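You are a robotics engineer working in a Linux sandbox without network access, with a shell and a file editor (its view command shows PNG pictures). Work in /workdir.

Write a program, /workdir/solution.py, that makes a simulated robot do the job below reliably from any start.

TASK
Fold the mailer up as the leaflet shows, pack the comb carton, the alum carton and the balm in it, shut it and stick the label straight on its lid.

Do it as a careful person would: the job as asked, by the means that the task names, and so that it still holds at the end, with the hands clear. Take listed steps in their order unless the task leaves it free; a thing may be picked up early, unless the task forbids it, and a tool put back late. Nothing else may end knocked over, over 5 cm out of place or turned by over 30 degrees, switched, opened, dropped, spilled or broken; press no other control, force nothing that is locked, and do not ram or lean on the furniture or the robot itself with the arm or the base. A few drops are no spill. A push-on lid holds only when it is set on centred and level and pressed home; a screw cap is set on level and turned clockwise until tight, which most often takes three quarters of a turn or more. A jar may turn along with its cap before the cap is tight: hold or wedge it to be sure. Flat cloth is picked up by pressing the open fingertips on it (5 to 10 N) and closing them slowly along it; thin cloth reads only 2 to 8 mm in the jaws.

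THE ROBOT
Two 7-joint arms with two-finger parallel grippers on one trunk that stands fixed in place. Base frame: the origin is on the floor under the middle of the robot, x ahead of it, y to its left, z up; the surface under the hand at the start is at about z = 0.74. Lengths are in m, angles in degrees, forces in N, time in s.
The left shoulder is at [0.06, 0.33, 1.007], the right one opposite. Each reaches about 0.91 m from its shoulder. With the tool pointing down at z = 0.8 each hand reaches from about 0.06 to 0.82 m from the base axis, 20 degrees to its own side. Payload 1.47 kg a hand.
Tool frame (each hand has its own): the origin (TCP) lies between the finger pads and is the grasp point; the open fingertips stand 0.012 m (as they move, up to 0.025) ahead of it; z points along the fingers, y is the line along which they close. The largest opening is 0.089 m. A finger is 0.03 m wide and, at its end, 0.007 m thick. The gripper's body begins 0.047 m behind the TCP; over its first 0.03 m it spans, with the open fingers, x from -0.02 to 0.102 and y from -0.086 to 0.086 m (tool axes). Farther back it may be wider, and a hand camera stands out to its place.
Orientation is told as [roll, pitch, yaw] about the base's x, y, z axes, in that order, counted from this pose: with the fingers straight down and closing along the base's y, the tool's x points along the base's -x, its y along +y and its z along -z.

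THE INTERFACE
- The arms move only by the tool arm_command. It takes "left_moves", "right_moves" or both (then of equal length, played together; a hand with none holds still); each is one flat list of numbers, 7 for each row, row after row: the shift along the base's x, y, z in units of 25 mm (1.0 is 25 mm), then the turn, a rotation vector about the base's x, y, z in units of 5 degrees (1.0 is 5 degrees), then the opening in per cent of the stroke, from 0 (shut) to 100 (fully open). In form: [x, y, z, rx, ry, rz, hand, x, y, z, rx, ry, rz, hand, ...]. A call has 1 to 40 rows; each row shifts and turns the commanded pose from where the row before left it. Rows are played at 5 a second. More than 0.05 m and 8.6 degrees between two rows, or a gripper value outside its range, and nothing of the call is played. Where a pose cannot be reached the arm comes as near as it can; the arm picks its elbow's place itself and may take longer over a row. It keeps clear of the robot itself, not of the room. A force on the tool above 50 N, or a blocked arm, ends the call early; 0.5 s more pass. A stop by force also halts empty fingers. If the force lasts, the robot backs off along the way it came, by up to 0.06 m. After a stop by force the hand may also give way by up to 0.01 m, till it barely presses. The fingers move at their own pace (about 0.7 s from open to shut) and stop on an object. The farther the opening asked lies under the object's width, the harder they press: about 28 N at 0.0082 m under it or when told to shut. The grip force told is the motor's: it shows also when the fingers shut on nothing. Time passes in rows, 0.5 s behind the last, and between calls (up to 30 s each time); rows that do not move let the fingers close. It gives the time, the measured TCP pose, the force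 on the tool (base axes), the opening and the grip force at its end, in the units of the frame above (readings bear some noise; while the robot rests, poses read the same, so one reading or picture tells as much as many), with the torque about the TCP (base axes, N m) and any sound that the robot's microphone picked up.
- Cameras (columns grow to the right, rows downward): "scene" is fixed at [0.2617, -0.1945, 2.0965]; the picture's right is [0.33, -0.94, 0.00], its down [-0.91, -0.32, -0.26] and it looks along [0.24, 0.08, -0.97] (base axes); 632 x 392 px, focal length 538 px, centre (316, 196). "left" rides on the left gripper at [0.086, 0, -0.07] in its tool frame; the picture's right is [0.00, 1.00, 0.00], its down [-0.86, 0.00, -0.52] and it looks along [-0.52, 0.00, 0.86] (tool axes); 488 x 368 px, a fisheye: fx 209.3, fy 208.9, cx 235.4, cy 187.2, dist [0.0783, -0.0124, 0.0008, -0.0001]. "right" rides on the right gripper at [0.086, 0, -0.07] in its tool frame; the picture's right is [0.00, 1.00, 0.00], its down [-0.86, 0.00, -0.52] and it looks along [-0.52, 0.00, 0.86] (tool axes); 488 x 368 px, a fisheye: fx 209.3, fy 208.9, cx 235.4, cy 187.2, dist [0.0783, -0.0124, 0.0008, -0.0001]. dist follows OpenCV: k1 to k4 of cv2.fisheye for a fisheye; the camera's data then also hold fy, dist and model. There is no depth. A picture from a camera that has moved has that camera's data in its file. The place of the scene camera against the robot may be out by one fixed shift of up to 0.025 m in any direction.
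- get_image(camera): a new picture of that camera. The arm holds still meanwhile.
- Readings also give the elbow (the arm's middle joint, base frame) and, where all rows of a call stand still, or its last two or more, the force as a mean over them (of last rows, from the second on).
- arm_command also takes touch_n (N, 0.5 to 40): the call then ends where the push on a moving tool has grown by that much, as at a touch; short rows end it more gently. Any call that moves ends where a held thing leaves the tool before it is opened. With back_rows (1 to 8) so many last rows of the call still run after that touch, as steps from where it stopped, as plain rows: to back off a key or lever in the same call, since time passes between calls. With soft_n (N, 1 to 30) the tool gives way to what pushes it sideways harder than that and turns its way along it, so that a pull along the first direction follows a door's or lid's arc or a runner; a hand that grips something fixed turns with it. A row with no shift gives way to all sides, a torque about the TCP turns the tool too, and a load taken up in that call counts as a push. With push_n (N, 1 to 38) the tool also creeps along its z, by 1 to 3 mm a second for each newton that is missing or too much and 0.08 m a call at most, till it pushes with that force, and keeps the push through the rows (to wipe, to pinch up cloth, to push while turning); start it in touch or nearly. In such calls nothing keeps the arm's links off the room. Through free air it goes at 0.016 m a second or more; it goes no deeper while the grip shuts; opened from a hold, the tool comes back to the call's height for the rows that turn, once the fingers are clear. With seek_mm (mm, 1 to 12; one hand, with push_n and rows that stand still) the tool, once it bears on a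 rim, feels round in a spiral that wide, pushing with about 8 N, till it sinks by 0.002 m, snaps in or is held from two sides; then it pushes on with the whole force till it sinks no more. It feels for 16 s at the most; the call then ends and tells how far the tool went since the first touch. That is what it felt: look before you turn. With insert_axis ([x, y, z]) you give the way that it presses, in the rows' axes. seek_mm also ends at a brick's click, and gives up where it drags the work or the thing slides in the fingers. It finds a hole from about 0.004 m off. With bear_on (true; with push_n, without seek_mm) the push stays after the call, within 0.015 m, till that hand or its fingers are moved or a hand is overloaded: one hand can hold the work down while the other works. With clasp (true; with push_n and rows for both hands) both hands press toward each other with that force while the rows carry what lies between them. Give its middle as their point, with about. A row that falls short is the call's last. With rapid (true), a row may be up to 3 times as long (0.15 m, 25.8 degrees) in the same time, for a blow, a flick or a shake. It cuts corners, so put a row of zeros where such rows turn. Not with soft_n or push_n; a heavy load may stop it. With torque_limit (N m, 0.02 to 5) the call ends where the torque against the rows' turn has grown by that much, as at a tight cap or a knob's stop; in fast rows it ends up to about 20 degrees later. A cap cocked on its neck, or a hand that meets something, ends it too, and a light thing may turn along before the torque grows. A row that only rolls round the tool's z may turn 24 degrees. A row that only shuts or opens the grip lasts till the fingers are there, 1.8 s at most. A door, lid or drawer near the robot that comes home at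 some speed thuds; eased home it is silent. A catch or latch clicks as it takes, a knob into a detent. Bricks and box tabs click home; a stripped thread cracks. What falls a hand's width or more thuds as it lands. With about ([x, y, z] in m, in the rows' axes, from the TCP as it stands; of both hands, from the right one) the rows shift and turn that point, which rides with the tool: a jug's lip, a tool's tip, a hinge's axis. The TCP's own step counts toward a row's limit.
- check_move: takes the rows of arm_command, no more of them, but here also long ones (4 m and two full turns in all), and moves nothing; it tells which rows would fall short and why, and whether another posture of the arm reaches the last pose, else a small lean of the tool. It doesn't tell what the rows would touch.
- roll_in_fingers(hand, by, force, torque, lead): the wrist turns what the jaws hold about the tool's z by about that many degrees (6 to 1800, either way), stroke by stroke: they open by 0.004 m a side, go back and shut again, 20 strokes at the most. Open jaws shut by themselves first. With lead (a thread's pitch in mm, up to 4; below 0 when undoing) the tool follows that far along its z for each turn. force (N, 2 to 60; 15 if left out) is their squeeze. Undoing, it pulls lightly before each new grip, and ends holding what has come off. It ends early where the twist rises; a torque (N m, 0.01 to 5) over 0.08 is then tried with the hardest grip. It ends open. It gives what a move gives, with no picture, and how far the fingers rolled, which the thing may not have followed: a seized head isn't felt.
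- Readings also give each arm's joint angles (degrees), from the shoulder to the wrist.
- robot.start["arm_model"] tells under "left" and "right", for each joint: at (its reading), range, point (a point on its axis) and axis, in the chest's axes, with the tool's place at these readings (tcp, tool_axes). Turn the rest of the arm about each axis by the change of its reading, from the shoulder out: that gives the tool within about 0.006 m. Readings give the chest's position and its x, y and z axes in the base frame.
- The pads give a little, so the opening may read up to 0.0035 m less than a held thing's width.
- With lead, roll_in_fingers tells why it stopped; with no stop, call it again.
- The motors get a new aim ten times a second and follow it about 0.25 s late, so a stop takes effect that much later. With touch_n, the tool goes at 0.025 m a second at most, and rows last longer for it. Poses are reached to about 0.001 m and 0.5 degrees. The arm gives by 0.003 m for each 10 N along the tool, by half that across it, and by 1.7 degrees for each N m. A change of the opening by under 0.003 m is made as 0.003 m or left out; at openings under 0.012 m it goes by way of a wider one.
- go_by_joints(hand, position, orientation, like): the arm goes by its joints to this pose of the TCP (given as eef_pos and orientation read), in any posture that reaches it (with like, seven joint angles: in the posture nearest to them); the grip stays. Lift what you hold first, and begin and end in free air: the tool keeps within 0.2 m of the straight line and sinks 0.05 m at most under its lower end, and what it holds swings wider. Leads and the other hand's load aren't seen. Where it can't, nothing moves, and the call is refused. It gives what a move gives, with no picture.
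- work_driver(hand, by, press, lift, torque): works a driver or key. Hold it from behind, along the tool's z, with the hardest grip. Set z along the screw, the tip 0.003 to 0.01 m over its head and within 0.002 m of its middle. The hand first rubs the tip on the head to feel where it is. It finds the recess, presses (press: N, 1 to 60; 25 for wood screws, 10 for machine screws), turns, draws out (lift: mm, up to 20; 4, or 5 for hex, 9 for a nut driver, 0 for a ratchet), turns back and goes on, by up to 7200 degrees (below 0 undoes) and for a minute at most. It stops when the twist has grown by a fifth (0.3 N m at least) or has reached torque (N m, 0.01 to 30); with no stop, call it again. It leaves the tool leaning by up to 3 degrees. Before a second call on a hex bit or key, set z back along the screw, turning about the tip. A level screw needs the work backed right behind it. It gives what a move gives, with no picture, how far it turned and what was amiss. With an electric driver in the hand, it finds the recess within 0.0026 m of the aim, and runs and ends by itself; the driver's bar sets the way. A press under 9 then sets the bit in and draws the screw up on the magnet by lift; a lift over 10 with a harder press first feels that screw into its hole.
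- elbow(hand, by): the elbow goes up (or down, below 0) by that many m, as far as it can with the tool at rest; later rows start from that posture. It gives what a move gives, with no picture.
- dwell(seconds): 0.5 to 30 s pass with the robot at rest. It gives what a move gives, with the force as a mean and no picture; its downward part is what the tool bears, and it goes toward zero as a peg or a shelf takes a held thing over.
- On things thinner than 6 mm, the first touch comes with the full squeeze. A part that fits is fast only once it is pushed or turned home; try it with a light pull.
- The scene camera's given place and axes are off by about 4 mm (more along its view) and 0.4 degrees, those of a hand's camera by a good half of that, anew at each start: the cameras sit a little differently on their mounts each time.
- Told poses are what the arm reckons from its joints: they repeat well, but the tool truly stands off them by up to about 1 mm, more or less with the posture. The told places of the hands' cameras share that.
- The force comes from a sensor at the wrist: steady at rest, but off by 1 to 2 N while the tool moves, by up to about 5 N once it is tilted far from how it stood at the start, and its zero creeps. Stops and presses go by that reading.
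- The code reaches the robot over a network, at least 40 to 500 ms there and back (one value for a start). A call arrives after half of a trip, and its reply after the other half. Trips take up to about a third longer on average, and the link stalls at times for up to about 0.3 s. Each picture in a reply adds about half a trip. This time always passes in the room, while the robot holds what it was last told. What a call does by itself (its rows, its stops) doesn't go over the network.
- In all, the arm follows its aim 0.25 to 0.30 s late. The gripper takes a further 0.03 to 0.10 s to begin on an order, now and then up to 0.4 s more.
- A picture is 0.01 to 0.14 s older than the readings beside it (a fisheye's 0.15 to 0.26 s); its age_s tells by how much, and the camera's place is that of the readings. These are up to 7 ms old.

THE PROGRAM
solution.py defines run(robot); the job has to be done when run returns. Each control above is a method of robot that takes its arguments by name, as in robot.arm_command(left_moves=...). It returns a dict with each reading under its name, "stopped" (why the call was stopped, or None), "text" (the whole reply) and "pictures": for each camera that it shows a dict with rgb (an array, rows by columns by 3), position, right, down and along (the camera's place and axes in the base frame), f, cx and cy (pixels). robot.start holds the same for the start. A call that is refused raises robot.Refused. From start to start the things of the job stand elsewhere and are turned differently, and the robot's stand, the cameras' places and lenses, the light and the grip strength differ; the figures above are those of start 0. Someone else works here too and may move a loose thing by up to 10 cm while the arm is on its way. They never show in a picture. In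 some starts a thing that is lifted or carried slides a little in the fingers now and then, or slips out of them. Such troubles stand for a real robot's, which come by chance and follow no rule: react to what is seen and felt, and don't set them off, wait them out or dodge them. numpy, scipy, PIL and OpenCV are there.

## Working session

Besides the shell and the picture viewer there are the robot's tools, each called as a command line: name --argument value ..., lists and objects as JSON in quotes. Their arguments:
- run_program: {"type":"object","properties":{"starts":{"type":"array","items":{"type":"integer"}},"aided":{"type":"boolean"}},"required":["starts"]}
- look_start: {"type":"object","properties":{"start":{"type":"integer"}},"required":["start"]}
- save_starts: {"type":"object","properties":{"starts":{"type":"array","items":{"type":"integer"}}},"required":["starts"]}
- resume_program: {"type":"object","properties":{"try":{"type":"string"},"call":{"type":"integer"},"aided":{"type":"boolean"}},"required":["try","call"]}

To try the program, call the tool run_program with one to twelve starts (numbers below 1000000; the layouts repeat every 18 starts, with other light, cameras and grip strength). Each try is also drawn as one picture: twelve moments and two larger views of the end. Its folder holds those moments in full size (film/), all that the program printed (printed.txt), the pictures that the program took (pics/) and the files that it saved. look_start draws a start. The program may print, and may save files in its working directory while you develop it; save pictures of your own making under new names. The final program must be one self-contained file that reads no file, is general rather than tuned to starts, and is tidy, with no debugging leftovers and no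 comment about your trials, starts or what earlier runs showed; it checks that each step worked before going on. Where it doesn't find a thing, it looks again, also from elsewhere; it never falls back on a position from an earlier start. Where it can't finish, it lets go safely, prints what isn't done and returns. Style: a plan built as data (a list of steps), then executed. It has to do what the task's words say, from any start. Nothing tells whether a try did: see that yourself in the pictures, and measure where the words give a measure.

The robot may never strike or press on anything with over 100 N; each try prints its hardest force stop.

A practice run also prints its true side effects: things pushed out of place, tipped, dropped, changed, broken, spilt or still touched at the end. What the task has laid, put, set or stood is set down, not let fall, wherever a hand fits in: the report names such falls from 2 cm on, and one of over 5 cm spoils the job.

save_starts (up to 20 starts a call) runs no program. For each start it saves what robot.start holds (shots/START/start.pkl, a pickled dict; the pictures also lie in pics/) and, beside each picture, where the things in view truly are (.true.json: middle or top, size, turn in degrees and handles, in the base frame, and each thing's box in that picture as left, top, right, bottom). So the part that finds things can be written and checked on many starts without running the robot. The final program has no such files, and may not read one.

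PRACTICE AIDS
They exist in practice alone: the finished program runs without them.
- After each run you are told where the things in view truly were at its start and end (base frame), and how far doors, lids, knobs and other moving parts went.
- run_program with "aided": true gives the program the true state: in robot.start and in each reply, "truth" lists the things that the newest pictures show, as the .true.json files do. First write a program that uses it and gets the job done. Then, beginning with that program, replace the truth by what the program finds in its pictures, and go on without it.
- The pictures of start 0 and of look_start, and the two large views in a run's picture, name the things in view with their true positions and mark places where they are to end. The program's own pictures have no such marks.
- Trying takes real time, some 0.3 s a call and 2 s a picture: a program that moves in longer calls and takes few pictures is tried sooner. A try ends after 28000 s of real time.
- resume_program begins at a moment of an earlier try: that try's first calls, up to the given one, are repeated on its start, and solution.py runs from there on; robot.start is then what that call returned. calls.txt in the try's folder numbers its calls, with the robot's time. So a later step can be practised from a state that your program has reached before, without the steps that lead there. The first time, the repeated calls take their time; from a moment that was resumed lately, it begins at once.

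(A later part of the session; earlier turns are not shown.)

View /tmp/a.png

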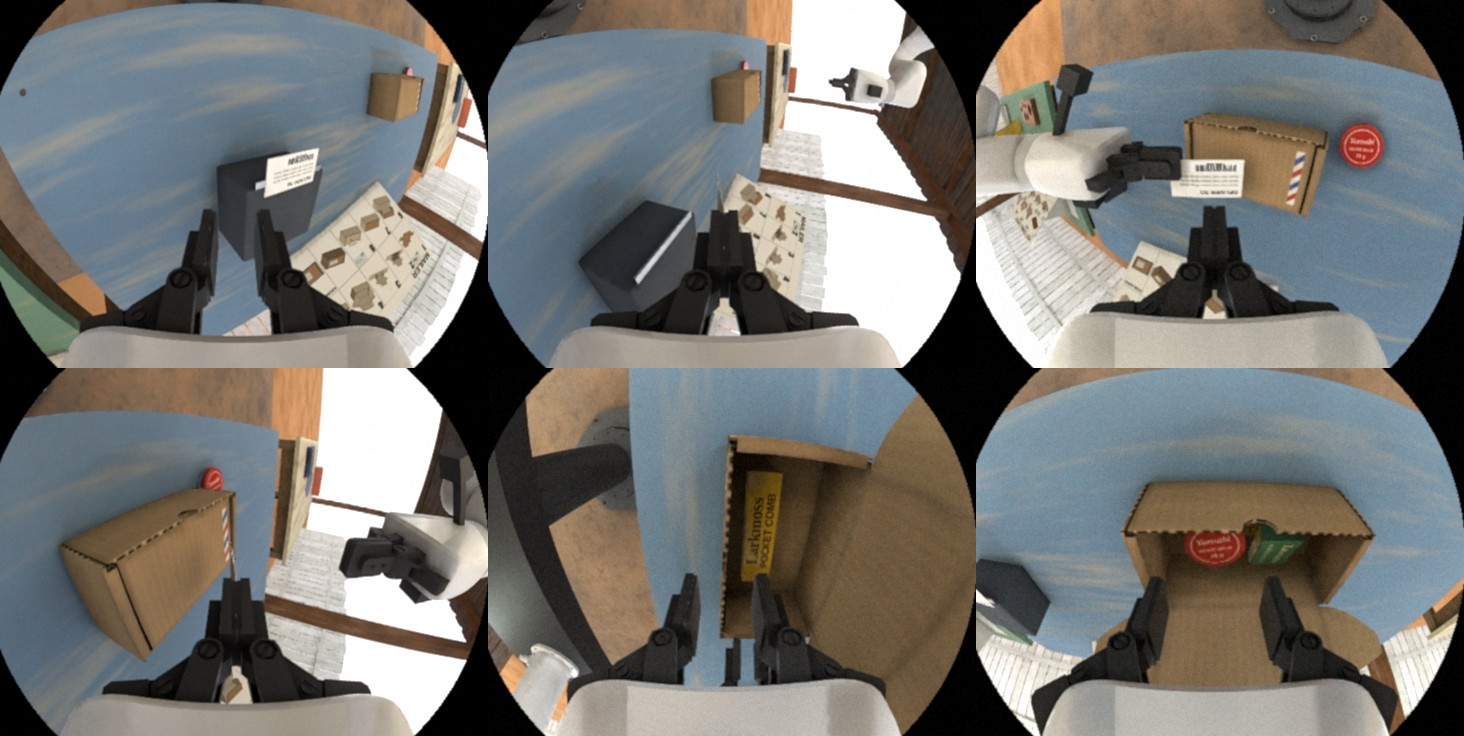

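```bash
cd /workdir/dev; wc -l src/p*.py; cat src/p0_geometry.py src/p1_shapes.py
```

```text
  179 src/p0_geometry.py
  110 src/p1_shapes.py
  172 src/p2_vision.py
  102 src/p3_room.py
  193 src/p4_motion.py
  148 src/p5_job.py
  185 src/p6_prepare.py
  257 src/p7_fold.py
   87 src/p8_pack.py
  151 src/p9_close.py
   68 src/pz_plan.py
 1652 total
"""Fold a flat mailer into a box, pack three goods in it, shut it and label it.

Lengths are in mm and angles in degrees. The mailer's own frame has its origin on
the table under the middle of its floor: u runs to the right along the walls, v
toward the lid and z up. A side is -1 (left) or +1 (right), for hands and panels.
"""
import re
from contextlib import suppress
from typing import Callable, NamedTuple

import cv2
import numpy as np
from scipy.optimize import least_squares
from scipy.spatial.transform import Rotation

LEFT, RIGHT = SIDES = (-1, 1)
X, Y, Z = np.eye(3)
TABLE = 740.0                        # height of the table in the base frame
CARD = 3.0                           # thickness of the mailer's board
FLOOR_V = 43.5                       # half depth of its floor
WALL_TOP = 68.2                      # height of its double side walls
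LID_TOP = 66.5                       # and of its shut lid
DOWN = np.diag([-1.0, 1.0, -1.0])    # tool axes at orientation [0, 0, 0]


class Trouble(Exception):
    """Something did not go as planned; the step may be tried again."""


def need(condition, complaint):
    if not condition:
        raise Trouble(complaint)


# ---------------------------------------------------------------- geometry

def sin(angle):
    return np.sin(np.radians(angle))


def cos(angle):
    return np.cos(np.radians(angle))


def wrap(angle):
    return (angle + 180) % 360 - 180


def bearing(vector):
    return np.degrees(np.arctan2(vector[1], vector[0]))


def heading(angle):
    return np.array([cos(angle), sin(angle), 0.0])


def unit(vector):
    vector = np.asarray(vector, float)
    return vector / np.maximum(np.linalg.norm(vector, axis=-1, keepdims=True), 1e-12)


def rot(axis, angle):
    x, y, z = unit(axis)
    k = np.array([[0, -z, y], [z, 0, -x], [-y, x, 0]])
    return np.eye(3) + sin(angle) * k + (1 - cos(angle)) * k @ k


def turned(spin):
    return rot(spin, np.linalg.norm(spin))


def span(first, last, step=5):
    return np.linspace(first, last, int(abs(last - first) / step) + 2)


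def ramp(x, *knots):
    """Piecewise linear function through the (x, y) knots."""
    return np.interp(x, *zip(*knots))


class Pose(NamedTuple):
    """A hand's tool centre point, its axes (as columns) and its opening."""
    p: np.ndarray
    R: np.ndarray
    w: float

    def plus(self, shift):
        return self._replace(p=self.p + shift)

    def opened(self, w):
        return self._replace(w=w)


def between(start, end):
    """The shift and the rotation vector that lead from one pose to another."""
    return end.p - start.p, Rotation.from_matrix(end.R @ start.R.T).as_rotvec(degrees=True)


class Frame:
    """A frame that lies on the table."""

    def __init__(self, x, y, yaw):
        self.origin, self.yaw, self.R = np.array([x, y, TABLE]), yaw, rot(Z, yaw)

    def point(self, local):
        return self.origin + np.asarray(local, float) @ self.R.T

    def local(self, point):
        return (point - self.origin) @ self.R

    def __call__(self, pose):
        return Pose(self.point(pose.p), self.R @ pose.R, pose.w)

    def relative(self, pose):
        return Pose(self.local(pose.p), self.R.T @ pose.R, pose.w)


class Crease:
    """A fold line through `origin`; its panel runs `out` at angle 0 and folds toward `up`."""

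    def __init__(self, origin, out, up=Z):
        self.origin, self.out, self.up = np.array(origin, float), unit(out), unit(up)
        self.axis = np.cross(self.out, self.up)

    def along(self, angle):
        return cos(angle) * self.out + sin(angle) * self.up

    def inward(self, angle):
        return cos(angle) * self.up - sin(angle) * self.out

    def at(self, angle, radius, outside=CARD / 2):
        """A point beside the panel, on its outer face unless told otherwise."""
        return self.origin + radius * self.along(angle) - outside * self.inward(angle)

    def swing(self, angle, point):
        return self.origin + rot(self.axis, angle) @ (point - self.origin)

    def carry(self, angle, pose):
        return Pose(self.swing(angle, pose.p), rot(self.axis, angle) @ pose.R, pose.w)


def tool(back, camera):
    """Tool axes from the direction fingertips-to-wrist and the side that the camera is on."""
    z = -unit(back)
    x = unit(camera - z * (z @ camera))
    return np.array([x, np.cross(z, x), z]).T


def leaning(angle, toward, camera):
    return tool(cos(angle) * Z + sin(angle) * toward, camera)


def slanted(side, outward, frontward, camera):
    """A tool whose wrist lies out to one side of the mailer and toward its front."""
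    return turned([frontward, side * outward, 0]) @ tool(Z, camera)


def fingers_ahead(w):
    """How far the fingertips stand ahead of the tool centre point at this opening."""
    return np.sqrt(55 ** 2 - (w / 2 - 9) ** 2) - 29.9


def tips_at(point, R, w=0.0, spot=(0, 0, 0)):
    """The pose that puts a spot of the fingertips (tool axes, from their middle) at a point."""
    return Pose(np.asarray(point, float) - R @ (np.asarray(spot) + fingers_ahead(w) * Z), R, w)


def leading_corner(R, w, direction):
    """The spot of the fingertips that comes first when they move in this direction."""
    return np.clip(30 * (direction @ R), -1, 1) * [15, w / 2 + 7, 0]


def blade(R, point, normal):
    """The pose in which the shut fingers just touch a plane from behind."""
    corners = np.array([[x, y, z] for x in (-15, 15)
                        for y, z in ((-7, 0), (7, 0), (-13, -11), (13, -11))])
    return tips_at(point - normal * (corners @ R.T @ normal).max(), R)


# ---------------------------------------------------------------- shapes

class Panel(NamedTuple):
    """A convex flat piece; it hinges on its parent `crease` mm from the origin along `out`."""
    outline: list
    parent: object = None
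    out: np.ndarray = X
    crease: float = 0.0


def mailer_panels():
    def across(half):
        return half + [(-u, v) for u, v in half[::-1]]

    def strip(u0, v0, u1, v1):
        return [(u0, -v0), (u1, -v1), (u1, v1), (u0, v0)]

    ear = [(80, 47), (116, 47), (118.5, 50), (118.5, 92), (95, 107), (80, 107)]
    wing = [(72.2, 112), (90, 115), (103, 122), (116, 133), (128, 148), (128, 167), (72.2, 187)]
    panels = {
        "floor": Panel(across([(83.2, -FLOOR_V), (83.2, FLOOR_V)])),
        "front": Panel(across([(80, -FLOOR_V), (80, -110)]), "floor", -Y, FLOOR_V),
        "back": Panel(across([(80, FLOOR_V), (80, 108.6)]), "floor", Y, FLOOR_V),
        "lid": Panel(across([(73, 108.6), (73, 193)]), "back", Y, 108.6),
        "flap": Panel(across([(68, 192.1), (68, 236), (62, 248), (50, 253)]), "lid", Y, 192.1),
    }
    for s in SIDES:
        for name, outline, parent, crease in (
                ("front ear", [(u, -v) for u, v in ear], "front", 80),
                ("back ear", ear, "back", 80),
                ("wing", wing, "lid", 72.2),
                ("outer", strip(83.2, 45, 148.2, 45), "floor", 83.2),
                ("top", strip(148.2, 41.5, 155.2, 41.5), ("outer", s), 148.2),
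                ("inner", strip(155.2, 41.5, 218.5, 38.3), ("top", s), 155.2)):
            panels[name, s] = Panel([(s * u, v) for u, v in outline], parent, s * X, crease)
    return panels


class Shape:
    """Hinged panels. A state is a dict of "x", "y", "yaw", "z" and each panel's fold."""

    def __init__(self, panels, thickness, spacing):
        self.panels, self.thickness = panels, thickness
        self.faces, self.middles, rims = [], [], []
        for index, panel in enumerate(panels.values()):
            corners = np.array([(u, v, 0) for u, v in panel.outline], float)
            middle = corners.mean(0) + thickness / 2 * Z
            faces = [(*Z, thickness), (*-Z, 0)]
            for a, b in zip(corners, np.roll(corners, 1, 0)):
                tangent = unit(b - a)
                normal = np.cross(tangent, Z)
                normal *= np.sign(normal @ (a - middle))
                faces.append((*normal, normal @ a))
                count = max(1, round(np.linalg.norm(b - a) / spacing))
                rims += [(index, *(a + (b - a) * (k + 0.5) / count + z * Z), *tangent)
                         for k in range(count) for z in (0, thickness)]
            self.faces.append(np.array(faces))
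            self.middles.append(middle)
        rims = np.array(rims)
        self.owner, self.rim, self.tangent = rims[:, 0].astype(int), rims[:, 1:4], rims[:, 4:]

    def placed(self, state):
        """Each panel's rotation and shift in the base frame."""
        frames = {None: (rot(Z, state["yaw"]),
                         np.array([state["x"], state["y"], TABLE + state.get("z", 0)]))}
        for name, panel in self.panels.items():
            R, t = frames[panel.parent]
            if state.get(name):
                fold = rot((panel.out[1], -panel.out[0], 0), state[name])
                hinge = panel.out * panel.crease + self.thickness / 2 * Z
                R, t = R @ fold, t + R @ (hinge - fold @ hinge)
            frames[name] = R, t
        return [np.array([frames[name][k] for name in self.panels]) for k in (0, 1)]

    def points(self, state, which=slice(None)):
        R, t = self.placed(state)
        owner = self.owner[which]
        return np.einsum("nij,nj->ni", R[owner], self.rim[which]) + t[owner]

    def hit(self, placed, eye, rays):
        """Which of the rays from the eye meet a panel."""
        met = np.zeros(len(rays), bool)
        for R, t, faces in zip(*placed, self.faces):
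            normals = faces[:, :3] @ R.T
            rate = rays @ normals.T + 1e-12
            reach = (faces[:, 3] - normals @ (eye - t)) / rate
            enter = np.where(rate < 0, reach, 0).max(1)
            met |= enter < np.where(rate > 0, reach, np.inf).min(1)
        return met

    def contour(self, state, view, everywhere=False):
        """The rim points on the silhouette: their indices, places, tangents and outward normals."""
        R, t = placed = self.placed(state)
        points = self.points(state)
        tangents = np.einsum("nij,nj->ni", R[self.owner], self.tangent)
        middles = (np.einsum("nij,nj->ni", R, self.middles) + t)[self.owner]
        rays = unit(points - view.eye)
        outward = unit(np.cross(tangents, rays))
        outward *= np.sign((outward * (points - middles)).sum(1))[:, None]
        keep = np.flatnonzero(view.shows(view.project(points)) | everywhere)
        for pixels in (0.01, 1.5, 3):
            beside = rays[keep] + outward[keep] * pixels / view.f[0]
            keep = keep[~self.hit(placed, view.eye, beside)]
        return keep, points[keep], tangents[keep], outward[keep]


MAILER = Shape(mailer_panels(), CARD, 6)
LABEL = Shape({"label": Panel([(-38, -22), (38, -22), (38, 22), (-38, 22)])}, 0.1, 3)
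```

```bash
cd /workdir/dev; cat src/p2_vision.py src/p3_room.py
```

```text
# ---------------------------------------------------------------- vision

TABLE_COLOUR = np.array([113.0, 140.0, 167.0])


class Camera:
    """What is learned about a camera: its colour gains and how it sits on its mount."""

    def __init__(self, rgb):
        pixels = cv2.blur(rgb, (5, 5))[::3, ::3].reshape(-1, 3).astype(float)
        pixels = pixels[pixels.sum(1) > 200]
        warmth = (pixels[:, 0] - pixels[:, 2]) / pixels.sum(1)
        table = np.median(pixels[warmth < np.percentile(warmth, 5) + 0.04], axis=0)
        self.gains = (TABLE_COLOUR / table).astype(np.float32)
        self.mount = np.zeros(6)    # shift and turn, in the camera's own axes


class View:
    """One picture and the geometry of the camera that took it."""

    def __init__(self, picture, camera):
        self.camera = camera
        self.told_eye = 1000 * np.array(picture["position"])
        self.axes = np.array([picture[name] for name in ("right", "down", "along")])
        self.f = np.array([picture["f"], picture.get("fy", picture["f"])])
        self.centre = np.array([picture["cx"], picture["cy"]])
        self.fisheye = picture.get("dist")
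        rgb = cv2.GaussianBlur(picture["rgb"] * camera.gains, (0, 0), 0.6)
        r, g, b = (rgb / (rgb.sum(2, keepdims=True) + 15)).transpose(2, 0, 1)
        table = (b - r > 0.08) & (g - r > 0.04)
        self.rgb = rgb * (TABLE_COLOUR[1] / np.median(rgb[table, 1]) if table.any() else 1)
        streaks = (b - r > 0.008) & (abs(self.rgb[..., 1] - 138) < 25)
        self.images = {name: image.astype(np.float32) for name, image in {
            "card": (r - b) / 0.12,                     # +1 on card, -1 on the table
            "white": (self.rgb.min(2) - 165) / 40,      # +1 on the label, -1 on all else
            "table": cv2.medianBlur(np.uint8(table | streaks), 5),
            "dark": (self.rgb[..., 1] < 118) & (b - r > 0) & (b - r < 0.1),
            "yellow": (g - b > 0.095) & (g > 0.338) & (r > 0.35),
            "green": (g - b > 0.03) & (g - r > 0.06),
            "red": r - g > 0.13,
        }.items()}

    @property
    def eye(self):
        return self.told_eye + self.camera.mount[:3] @ self.axes

    def project(self, points):
        ray = (points - self.eye) @ self.axes.T
        ray = ray + np.cross(np.radians(self.camera.mount[3:]), ray)
        off_axis = np.maximum(np.hypot(ray[..., 0], ray[..., 1]), 1e-9)
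        angle = np.minimum(np.arctan2(off_axis, ray[..., 2]), 1.5)
        if self.fisheye is None:
            radius = np.tan(angle)
        else:
            radius = angle * np.polyval([*self.fisheye[::-1], 1], angle ** 2)
        return self.centre + self.f * ray[..., :2] * (radius / off_axis)[..., None]

    def shows(self, pixels):
        inside = ((pixels > 4) & (pixels < np.array(self.rgb.shape[1::-1]) - 5)).all(-1)
        return inside & (np.linalg.norm(pixels - self.centre, axis=-1) < 1.12 * self.f[0])

    def sample(self, image, pixels):
        """The image's values at a 2-D array of pixels; zero where the picture shows nothing."""
        values = cv2.remap(self.images[image], pixels.astype(np.float32), None, cv2.INTER_LINEAR)
        values[~self.shows(pixels)] = 0
        return values


class Edges(NamedTuple):
    """Rim points of a shape, with the pixels at which a view shows them and the normals there."""
    view: View
    rim: np.ndarray
    pixels: np.ndarray
    normals: np.ndarray

    def errors(self, shape, state):
        return ((self.view.project(shape.points(state, self.rim)) - self.pixels)
                * self.normals).sum(1)


def find_edges(shape, state, view, reach, image="card"):
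    """Seek, up to `reach` pixels across the silhouette, where the image falls from +1 to -1."""
    rim, points, tangents, outward = shape.contour(state, view)
    pixels = view.project(points)
    if not len(rim):
        return Edges(view, rim, pixels, pixels)
    normals = unit(view.project(points + tangents) - pixels)[:, ::-1] * [1, -1]
    normals *= np.sign(((view.project(points + outward) - pixels) * normals).sum(1))[:, None]
    steps = np.arange(-reach - 3, reach + 4)
    q = view.sample(image, pixels[:, None] + steps[:, None] * normals[:, None])
    inner, outer = (q[:, :-5] + q[:, 1:-4]) / 2, (q[:, 4:-1] + q[:, 5:]) / 2
    before, after, level = q[:, 2:-3], q[:, 3:-2], (inner + outer) / 2
    falls = (inner > 0.4) & (outer < -0.45) & (before >= level) & (after < level)
    offsets = np.where(falls, steps[2:-3] + (before - level) / np.abs(before - after + 1e-6), 999)
    offset = offsets[np.arange(len(rim)), np.abs(offsets).argmin(1)]
    found = np.abs(offset) <= reach
    return Edges(view, rim[found], (pixels + offset[:, None] * normals)[found], normals[found])


def fit(shape, state, views, slack, cameras=(), image="card", reaches=(10, 6, 4, 3, 2)):
    """Fit the state's entries named in `slack` (how far each may be off) to the views.

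    The mounts of the given cameras are fitted too. Returns the state and, for each
    of these entries, how uncertain it remains.
    """
    state, names = dict(state), list(slack)

    def put(values):
        state.update(zip(names, values))
        for camera, mount in zip(cameras, values[len(names):].reshape(-1, 6)):
            camera.mount = mount

    def errors(values):
        put(values)
        return np.concatenate([e.errors(shape, state) for e in edges])

    prior = np.concatenate([[state.get(name, 0.0) for name in names], np.zeros(6 * len(cameras))])
    spread = np.array([*slack.values(), *[3, 3, 3, 0.3, 0.3, 0.3] * len(cameras)])
    values = prior
    for reach in reaches:
        edges = [find_edges(shape, state, view, reach, image) for view in views]
        error = errors(values)
        slopes = np.array([(errors(values + 0.01 * step) - error) / 0.01
                           for step in np.diag(spread)]).T
        change = np.zeros(len(values))
        for _ in range(4):
            weights = 1 / (1 + ((error + slopes @ change) / (0.2 * reach)) ** 2)
            stiffness = slopes.T @ (slopes * weights[:, None]) + np.eye(len(values))
            change = -np.linalg.solve(stiffness,
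                                      slopes.T @ (weights * error) + (values - prior) / spread)
        values = values + change * spread
        put(values)
    return state, dict(zip(names, spread * np.sqrt(np.diag(np.linalg.inv(stiffness)))))


def agreement(shape, state, views, image="card"):
    """How many rim points the views confirm, and at how many they show bare table instead."""
    confirmed = denied = 0
    for view in views:
        confirmed += len(find_edges(shape, state, view, 2, image).rim)
        _, points, _, outward = shape.contour(state, view)
        if len(points):
            depth = np.linalg.norm(points - view.eye, axis=1, keepdims=True) / view.f[0]
            within = view.project(points - outward * depth * np.array([1, 3])[:, None, None])
            denied += (view.sample(image, within).max(0) < -0.6).sum()
    return confirmed, denied


def search(shape, state, views, radius, turn, step, image="card"):
    """The best place for the shape on a level grid around the state."""
    shifts = np.arange(-radius, radius + 1, step)
    shifts = np.array([(x, y, 0) for x in shifts for y in shifts])
    origin = np.array([state["x"], state["y"], TABLE])
    extent = np.linalg.norm((shape.points(state) - origin)[:, :2], axis=1).max()
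    probes = []
    for view in views:
        _, points, _, outward = shape.contour(state, view, everywhere=True)
        some = slice(None, None, len(points) // 50 + 1)
        probes.append((view, points[some] - origin, step * outward[some]))
    best = (-np.inf, state)
    for angle in span(-turn, turn, np.degrees(2 * step / extent)):
        R, score = rot(Z, angle).T, np.zeros(len(shifts))
        for view, points, outward in probes:
            for sign in (1, -1):
                pixels = view.project(origin + shifts[:, None] + (points - sign * outward) @ R)
                score += sign * view.sample(image, pixels).clip(-1, 1).sum(1)
        x, y, _ = origin + shifts[score.argmax()]
        if score.max() > best[0]:
            best = (score.max(), {**state, "x": x, "y": y, "yaw": wrap(state["yaw"] + angle)})
    return best[1]


# ---------------------------------------------------------------- things on the table

class Good(NamedTuple):
    name: str
    colour: str
    length: float
    width: float
    place: tuple    # where its middle is let go in the box (u, v, z)


GOOD_HEIGHT = 16.0
COMB = Good("comb carton", "yellow", 110, 28, (0, -6, 23))
ALUM = Good("alum carton", "green", 60, 36, (-27, 1, 28))
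BALM = Good("balm", "red", 53, 53, (27, 1, 28))
GOODS = (COMB, ALUM, BALM)
FEEDER_TOP = 75.0
FEEDER_OUTLINE = [(s * u, v, 0) for s in SIDES for u, v in ((38, -22), (60, 0), (60, 120))]


class Grid:
    """Level cells around a point, for looking at the table from straight above."""

    def __init__(self, x, y, half_x, half_y, cell):
        self.corner, self.cell = np.array([x - half_x, y - half_y]), cell
        self.xy = self.corner + cell * np.indices(
            (int(2 * half_x / cell), int(2 * half_y / cell))).transpose(1, 2, 0)

    def seen(self, views, image, z):
        """Each view's image at the cells, were they at this height above the table."""
        points = np.dstack([self.xy, np.full(self.xy.shape[:2], TABLE + z)])
        return np.array([view.sample(image, view.project(points)) for view in views])

    def index(self, points):
        index = np.rint((points[..., :2] - self.corner) / self.cell).astype(int)
        return np.clip(index, 0, np.array(self.xy.shape[:2]) - 1)

    def at(self, values, points):
        index = self.index(points)
        return values[index[..., 0], index[..., 1]]

    def hull(self, points):
        """Which cells lie within the convex hull of the points."""
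        corners = cv2.convexHull(self.index(points)[:, ::-1].astype(np.int32))
        return cv2.fillConvexPoly(np.zeros(self.xy.shape[:2], np.uint8), corners, 1) > 0

    def depth(self, mask):
        """How far each cell lies inside the mask."""
        return self.cell * cv2.distanceTransform(np.uint8(mask), cv2.DIST_L2, 5).clip(0, 999)

    def closed(self, mask, radius):
        return self.depth(self.depth(~mask) <= radius) > radius

    @staticmethod
    def blobs(mask):
        count, labels = cv2.connectedComponents(np.uint8(mask))
        return sorted((labels == k for k in range(1, count)), key=np.sum, reverse=True)


class Room:
    """Where the table is, and how far each spot is from the tall things that stand on it."""

    def __init__(self, views, blank, feeder):
        grid = self.grid = Grid(550, 0, 450, 750, 4)
        bare = grid.seen(views, "table", 0).max(0) > 0.5
        points = MAILER.points(blank)
        card = np.any([grid.hull(points[MAILER.owner == k]) for k in range(len(MAILER.panels))], 0)
        free = grid.closed(bare | card, 12)
        self.inside = grid.depth(grid.hull(grid.xy[grid.blobs(free)[0] & bare]))
        blocked = (self.inside > 12) & ~free
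        tall = [blob for blob in grid.blobs(blocked) if grid.depth(blob).max() > 42]
        tall.append(grid.hull(feeder.point(FEEDER_OUTLINE)))
        self.clear = grid.depth(~np.any(tall, 0))


def find_good(good, views, room, z=GOOD_HEIGHT - 3):
    """The frame of a good, its x along its length, from the view that shows most of it."""
    grid, found = Grid(550, 100, 400, 600, 2), []
    on_table = room.grid.at(room.inside, grid.xy) > 0
    for view, image in zip(views, grid.seen(views, good.colour, z)):
        for blob in grid.blobs(grid.closed((image > 0.5) & on_table, 6))[:3]:
            (x, y), (a, b), angle = cv2.minAreaRect(grid.xy[blob].astype(np.float32))
            misfit = abs(max(a, b) - good.length) + abs(min(a, b) - good.width)
            if min(a, b) > good.width - 8 and max(a, b) > good.length - 10 and misfit < 45:
                far = np.linalg.norm(view.eye - (x, y, TABLE))
                found.append((misfit + far / 30, Frame(x, y, angle + 90 * (b > a))))
    return min(found, key=lambda entry: entry[0])[1] if found else None


def find_label(views, x, y, radius):
    """The frame of the label on its feeder: x along its length, y toward the feeder."""
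    label = search(LABEL, dict(x=x, y=y, yaw=0, z=FEEDER_TOP), views, radius, 90, 6, "white")
    label, _ = fit(LABEL, label, views, dict(x=8, y=8, yaw=15), image="white")
    if agreement(LABEL, label, views, "white")[0] < 40:
        return None
    for turn in (0, 180):
        frame = Frame(label["x"], label["y"], wrap(label["yaw"] + turn))
        spots = frame.point([[(u, v, FEEDER_TOP) for u in (-40, 0, 40) for v in (40, 60, 80, 100)]])
        if np.max([view.sample("dark", view.project(spots)).mean() for view in views]) > 0.6:
            return frame
    return None
```

```bash
cd /workdir/dev; cat src/p4_motion.py src/p5_job.py
```

```text
# ---------------------------------------------------------------- motion

FULL_OPENING = 88.8
WRIST = 247.0    # from the tool centre point back to the wrist
GIVE = 0.3       # mm by which an arm yields to each newton


def row(start, end):
    """The row of arm_command that leads from one pose to the next."""
    shift, spin = between(start, end)
    return [*shift / 25, *spin / 5, min(100, 100 * end.w / FULL_OPENING)]


class Arm:
    """An arm's joints, as the robot describes them."""

    def __init__(self, model, chest):
        self.at, self.limits = np.array(model["at"]), np.transpose(model["range"])
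        self.joints = list(zip(1000 * np.add(chest, model["point"]), model["axis"]))
        self.tool = Pose(1000 * np.add(chest, model["tcp"]), np.transpose(model["tool_axes"]), 0)
        self.shoulder = self.joints[0][0]

    def pose_at(self, angles):
        p, R, w = self.tool
        for (point, axis), angle in reversed(list(zip(self.joints, angles - self.at))):
            turn = rot(axis, angle)
            p, R = point + turn @ (p - point), turn @ R
        return Pose(p, R, w)

    def direction(self, pose):
        """The bearing of the wrist from the shoulder."""
        return bearing(pose.p - WRIST * pose.R[:, 2] - self.shoulder)

    def posture(self, pose):
        """How strained the arm is at this pose, and its easiest joint angles there."""
        easy = np.array([self.direction(pose) * self.joints[0][1][2], 10, 0, 110, 0, 60, 0])
        limits = self.limits + [[10], [-10]]

        def errors(angles):
            shift, spin = between(self.pose_at(angles), pose)
            return [*shift, *4 * spin, *(angles - easy) * [8, 1, 8, 1, 2, 2, 1] / 200]

        tries = [least_squares(errors, np.clip([*easy[:6], roll], *limits), bounds=limits, ftol=1e-3)
                 for roll in (-120, 0, 120)]
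        best = min(tries, key=lambda result: result.cost)
        return np.linalg.norm(best.fun), best.x


class Rig:
    """The robot's two arms, and the latest of each of its readings."""

    def __init__(self, robot):
        self.robot, self.reply = robot, robot.start

    def call(self, control, **arguments):
        try:
            self.reply = {**self.reply, **getattr(self.robot, control)(**arguments)}
        except self.robot.Refused as refusal:
            raise Trouble(f"{control} was refused: {refusal}") from refusal

    def move(self, paths, step=40.0, turn=8.0, **options):
        """Take each hand through its list of poses in straight rows, and see that they arrive."""
        waypoints = [[hand.aim for hand in paths]]
        for goals in zip(*paths.values()):
            legs = [(aim, goal, between(aim, goal)) for aim, goal in zip(waypoints[-1], goals)]
            count = max(1, *(int(np.ceil(max(np.linalg.norm(shift) / step,
                                             np.linalg.norm(spin) / turn)))
                             for _, _, (shift, spin) in legs))
            waypoints += [[Pose(aim.p + part * shift, turned(part * spin) @ aim.R, goal.w)
                           for aim, goal, (shift, spin) in legs]
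                          for part in np.arange(1, count + 1) / count]
        del waypoints[0]
        while waypoints:
            del waypoints[:self.play(dict(zip(paths, zip(*waypoints[:40]))), options)]

    def play(self, paths, options):
        """Play one row for each pose; tell how many of them are done with."""
        self.call("arm_command", **options, **{
            f"{hand.name}_moves": np.ravel([row(*leg) for leg in zip((hand.aim, *path), path)]).tolist()
            for hand, path in paths.items()})
        stop, pushing = self.reply["stopped"], "push_n" in options
        astray = "out of reach" in self.reply["text"] and any(
            hand.strayed_from(path[-1]) for hand, path in paths.items())
        for hand, path in paths.items():
            hand.aim = path[-1]
            if pushing or astray or "now the measured" in self.reply["text"]:
                hand.resync()
        if stop and "left the tool" in stop and not any(hand.carries for hand in paths):
            return int(re.search(r"row (\d+)", stop)[1])
        need(not stop, stop)
        need(not astray, "a hand fell short of its pose")
        return len(path)


class Hand:
    def __init__(self, rig, side):
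        self.rig, self.side, self.name = rig, side, "left" if side == LEFT else "right"
        self.arm = Arm(rig.robot.start["arm_model"][self.name], rig.reply["chest position"])
        self.aim = self.pose            # the pose last asked for
        self.zero = np.zeros(3)         # the force reading in free air
        self.holds = None               # how or where it keeps the mailer in place
        self.carries = None             # the good or the label in its fingers

    def reading(self, name):
        return np.array(self.rig.reply[f"{self.name}_{name}"], float)

    @property
    def pose(self):
        R = Rotation.from_euler("xyz", self.reading("orientation"), degrees=True).as_matrix()
        opening = min(FULL_OPENING, 1000 * self.reading("opening"))
        return Pose(1000 * self.reading("eef_pos"), R @ DOWN, opening)

    @property
    def force(self):
        return self.reading("contact_force") - self.zero

    def tips(self, spot=(0, 0, 0)):
        p, R, w = self.pose
        return p + R @ (np.asarray(spot) + fingers_ahead(w) * Z)

    def resync(self):
        self.aim = self.pose.opened(self.aim.w)

    def strayed_from(self, pose):
        shift, spin = between(self.pose, pose)
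        return np.linalg.norm(shift) > 10 or np.linalg.norm(spin) > 4

    def go(self, *poses, **options):
        self.rig.move({self: poses}, **options)

    def shift(self, shift, **options):
        self.go(self.aim.plus(shift), **options)

    def withdraw(self, distance):
        self.shift(-distance * self.aim.R[:, 2])

    def grip(self, w):
        self.go(self.aim.opened(w))

    def push(self, force, direction, *poses, **options):
        """Push with this force, at rest or on the way through the poses."""
        self.go(*(poses or [self.aim] * 7), insert_axis=list(map(float, direction)),
                push_n=float(np.clip(force - self.zero @ direction, 1, 38)), **options)

    def ease_off(self, shift):
        """Leave a push, during which the arm's true aim has crept on."""
        self.shift(shift, step=np.linalg.norm(shift) / 3)
        self.resync()

    def bear(self, force):
        """Sink until the fingers press straight down with this force."""
        lowest = self.aim.p[2] - GIVE * force - 10
        for _ in range(8):
            excess = self.force - force * Z
            excess[:2] *= np.linalg.norm(excess[:2]) > 4
            if np.linalg.norm(excess) < 1 + force / 10 or self.aim.p[2] < lowest:
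                break
            self.shift(np.clip(GIVE * excess, -7, 7))
        need(self.force[2] > force / 2, "the fingers found nothing to press on")

    def lean_and_twist(self, pose):
        """The tool's lean from upright, and the bearing of its camera as the wrist can reach it."""
        back, arm = -pose.R[:, 2], self.arm.direction(pose)
        lean = unit(np.cross(Z, back)) * np.degrees(np.arccos(np.clip(back[2], -1, 1)))
        return lean, arm + wrap(bearing(turned(-lean) @ pose.R[:, 0]) - arm)

    def crossing(self, goal):
        """Poses that lead straight to the goal, with the wrist turning the way it can."""
        (lean0, twist0), (lean1, twist1) = map(self.lean_and_twist, (self.aim, goal))
        return [Pose(self.aim.p + part * (goal.p - self.aim.p),
                     turned(lean0 + part * (lean1 - lean0))
                     @ tool(Z, heading(twist0 + part * (twist1 - twist0))), goal.w)
                for part in np.linspace(0, 1, int(abs(twist1 - twist0) / 30) + 2)[1:]]

    def swing_to(self, pose):
        """Go by the joints, which leaves the arm in an easy posture."""
        self.rig.call("go_by_joints", hand=self.name, position=(pose.p / 1000).tolist(),
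                      orientation=Rotation.from_matrix(pose.R @ DOWN).as_euler("xyz", True).tolist(),
                      like=self.arm.posture(pose)[1].tolist())
        self.resync()
        need(not self.rig.reply["stopped"], self.rig.reply["stopped"])

    def fly(self, goal, height):
        """Go to a pose in free air by way of this height above the table."""
        first, last = (pose.plus(Z * max(0, TABLE + height - pose.p[2])) for pose in (self.aim, goal))
        if self.strayed_from(first):
            self.go(first)
        try:
            self.swing_to(last)
        except Trouble:
            self.go(*self.crossing(last))
        self.go(goal)
        self.zero = self.reading("contact_force")
# ---------------------------------------------------------------- the workplace

SQUARE = -90.0              # the mailer's yaw when its front wall faces the robot
SIDE_RESTS = (0, 50, 90)    # a side wall lies flat, has sprung back or is locked


class Job:
    """The hands, the cameras and all that has been seen so far."""

    def __init__(self, robot):
        self.rig = Rig(robot)
        self.hands = {side: Hand(self.rig, side) for side in SIDES}
        self.cameras = {hand.name: Camera(robot.start["pictures"][hand.name]["rgb"])
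                        for hand in self.hands.values()}
        self.mailer = {}      # its state, as last seen
        self.folds = {}       # the angles that its creased panels are expected at
        self.room = None
        self.goods = {}       # the frame of each good on the table
        self.feeder = None    # the frame of the label on its feeder
        self.packed = []
        self.views = []

    @property
    def place(self):
        return np.array([self.mailer[name] for name in ("x", "y", "yaw")])

    @property
    def box(self):
        return Frame(*self.place)

    def photograph(self, *sides):
        self.rig.call("dwell", seconds=0.5)
        self.views = []
        for side in sides or SIDES:
            name = self.hands[side].name
            self.rig.call("get_image", camera=name)
            self.views.append(View(self.rig.reply["pictures"][name], self.cameras[name]))
        return self.views

    def expect(self, folds):
        self.folds.update(folds)
        self.mailer.update(folds)

    def look(self, *unsure):
        """Find the mailer's place and folds anew; the unsure panels may be at any angle."""
        views = self.photograph()
        slack = {"x": 4, "y": 4, "yaw": 2, "lid": 2, **{name: 4 for name in self.folds}}

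        def merit(candidate):
            confirmed, denied = agreement(MAILER, candidate, views)
            return confirmed - 2 * denied

        for radius, turn, step in ((0, 0, 0), (24, 8, 3), (120, 30, 8), (240, 180, 14)):
            state = {**self.mailer, **self.folds}
            if radius:
                state = search(MAILER, state, views, radius, turn, step)
            for name in unsure:
                likely = state.get(name, 0)
                angles = SIDE_RESTS if "outer" in name else (*range(-25, 91, 5), likely)
                state[name] = max(angles, key=lambda angle: (
                    merit({**state, name: angle}) - min(8, abs(angle - likely) / 3)))
                slack[name] = 5
            state, _ = fit(MAILER, state, views, slack)
            confirmed, denied = agreement(MAILER, state, views)
            if confirmed > 30 + 4 * denied:
                self.mailer = state
                self.folds.update({name: state[name] for name in unsure})
                return
        raise Trouble("the mailer does not look as expected")

    def fly(self, side, pose):
        """Take a hand over everything on the table to a pose given in the base frame."""
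        top = MAILER.points(self.mailer)[:, 2].max() - TABLE
        self.let_go(side)
        self.hands[side].fly(pose, max(top, FEEDER_TOP) + 75)

    def stand_off(self, *sides, away=190):
        """Lift hands clear of the mailer, to where their cameras see it."""
        for s in sides:
            spot = (max(self.mailer["x"] - 20, 400), self.mailer["y"] - away * s, TABLE + 250)
            pose = tips_at(spot, leaning(15, -s * Y, -s * Y))
            if self.hands[s].strayed_from(pose):
                self.fly(s, pose)

    def let_go(self, side):
        hand = self.hands[side]
        if hand.holds == "grip":
            hand.grip(40)
        elif hand.holds:
            hand.shift((hand.pose.p[2] - hand.aim.p[2] + 35 - fingers_ahead(hand.aim.w)) * Z)
            hand.grip(0)
        if hand.holds:
            hand.holds = None
            hand.withdraw(80)

    def press_down(self, s, u, v, w, force, look=True):
        """Pin the mailer to the table with the fingertips of hand s."""
        hand, R = self.hands[s], leaning(12, s * X, s * X)

        def above(z, opening=0):
            return self.box(tips_at((u, v, CARD + z), R, opening, (15, 0, 0)))

        self.fly(s, above(85))
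        if look:
            self.look()
        hand.go(above(85), above(9))
        hand.go(above(6, w), above(1.5, w))
        hand.holds = "floor"
        hand.bear(force)

    def grip_front_wall(self, s, u):
        """Hold the mailer by its front wall with hand s, its floor lightly on the table."""
        hand = self.hands[s]
        if hand.holds == "grip":
            return

        def at(v, z, w):
            return self.box(tips_at((s * u, v - FLOOR_V, z), leaning(15, s * X, s * X), w))

        self.fly(s, at(-6, 85, 44))
        self.look("front")
        hand.go(at(-6, 75, 44), at(-6, 30, 44))
        hand.go(at(0, 30, 14))
        hand.holds = "grip"
        hand.grip(0)
        need(1 < hand.pose.w < 5, "the fingers missed the front wall")
        hand.bear(4)
        self.expect({"front": 90})
        self.look()

    def press_wall(self, s, wall):
        """Pin the box to the table by the top edge of its "front" wall or of its "side" wall s."""
        hand = self.hands[s]
        spot, out, lean, w, force = {
            "side": ((s * 84.7, -20, WALL_TOP), s * X, 18, 16, 18),
            "front": ((0, -FLOOR_V - CARD / 2, WALL_TOP), -Y, 16, 40, 25)}[wall]
        if hand.holds == wall:
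            return

        def above(z, aside=0):
            return self.box(tips_at(spot + z * Z + aside * out, leaning(lean, out, out), w, (-6, 0, 0)))

        self.fly(s, above(50, 30))
        self.look()
        hand.go(above(12), above(2))
        hand.holds = wall
        hand.bear(force)
        self.look()
```

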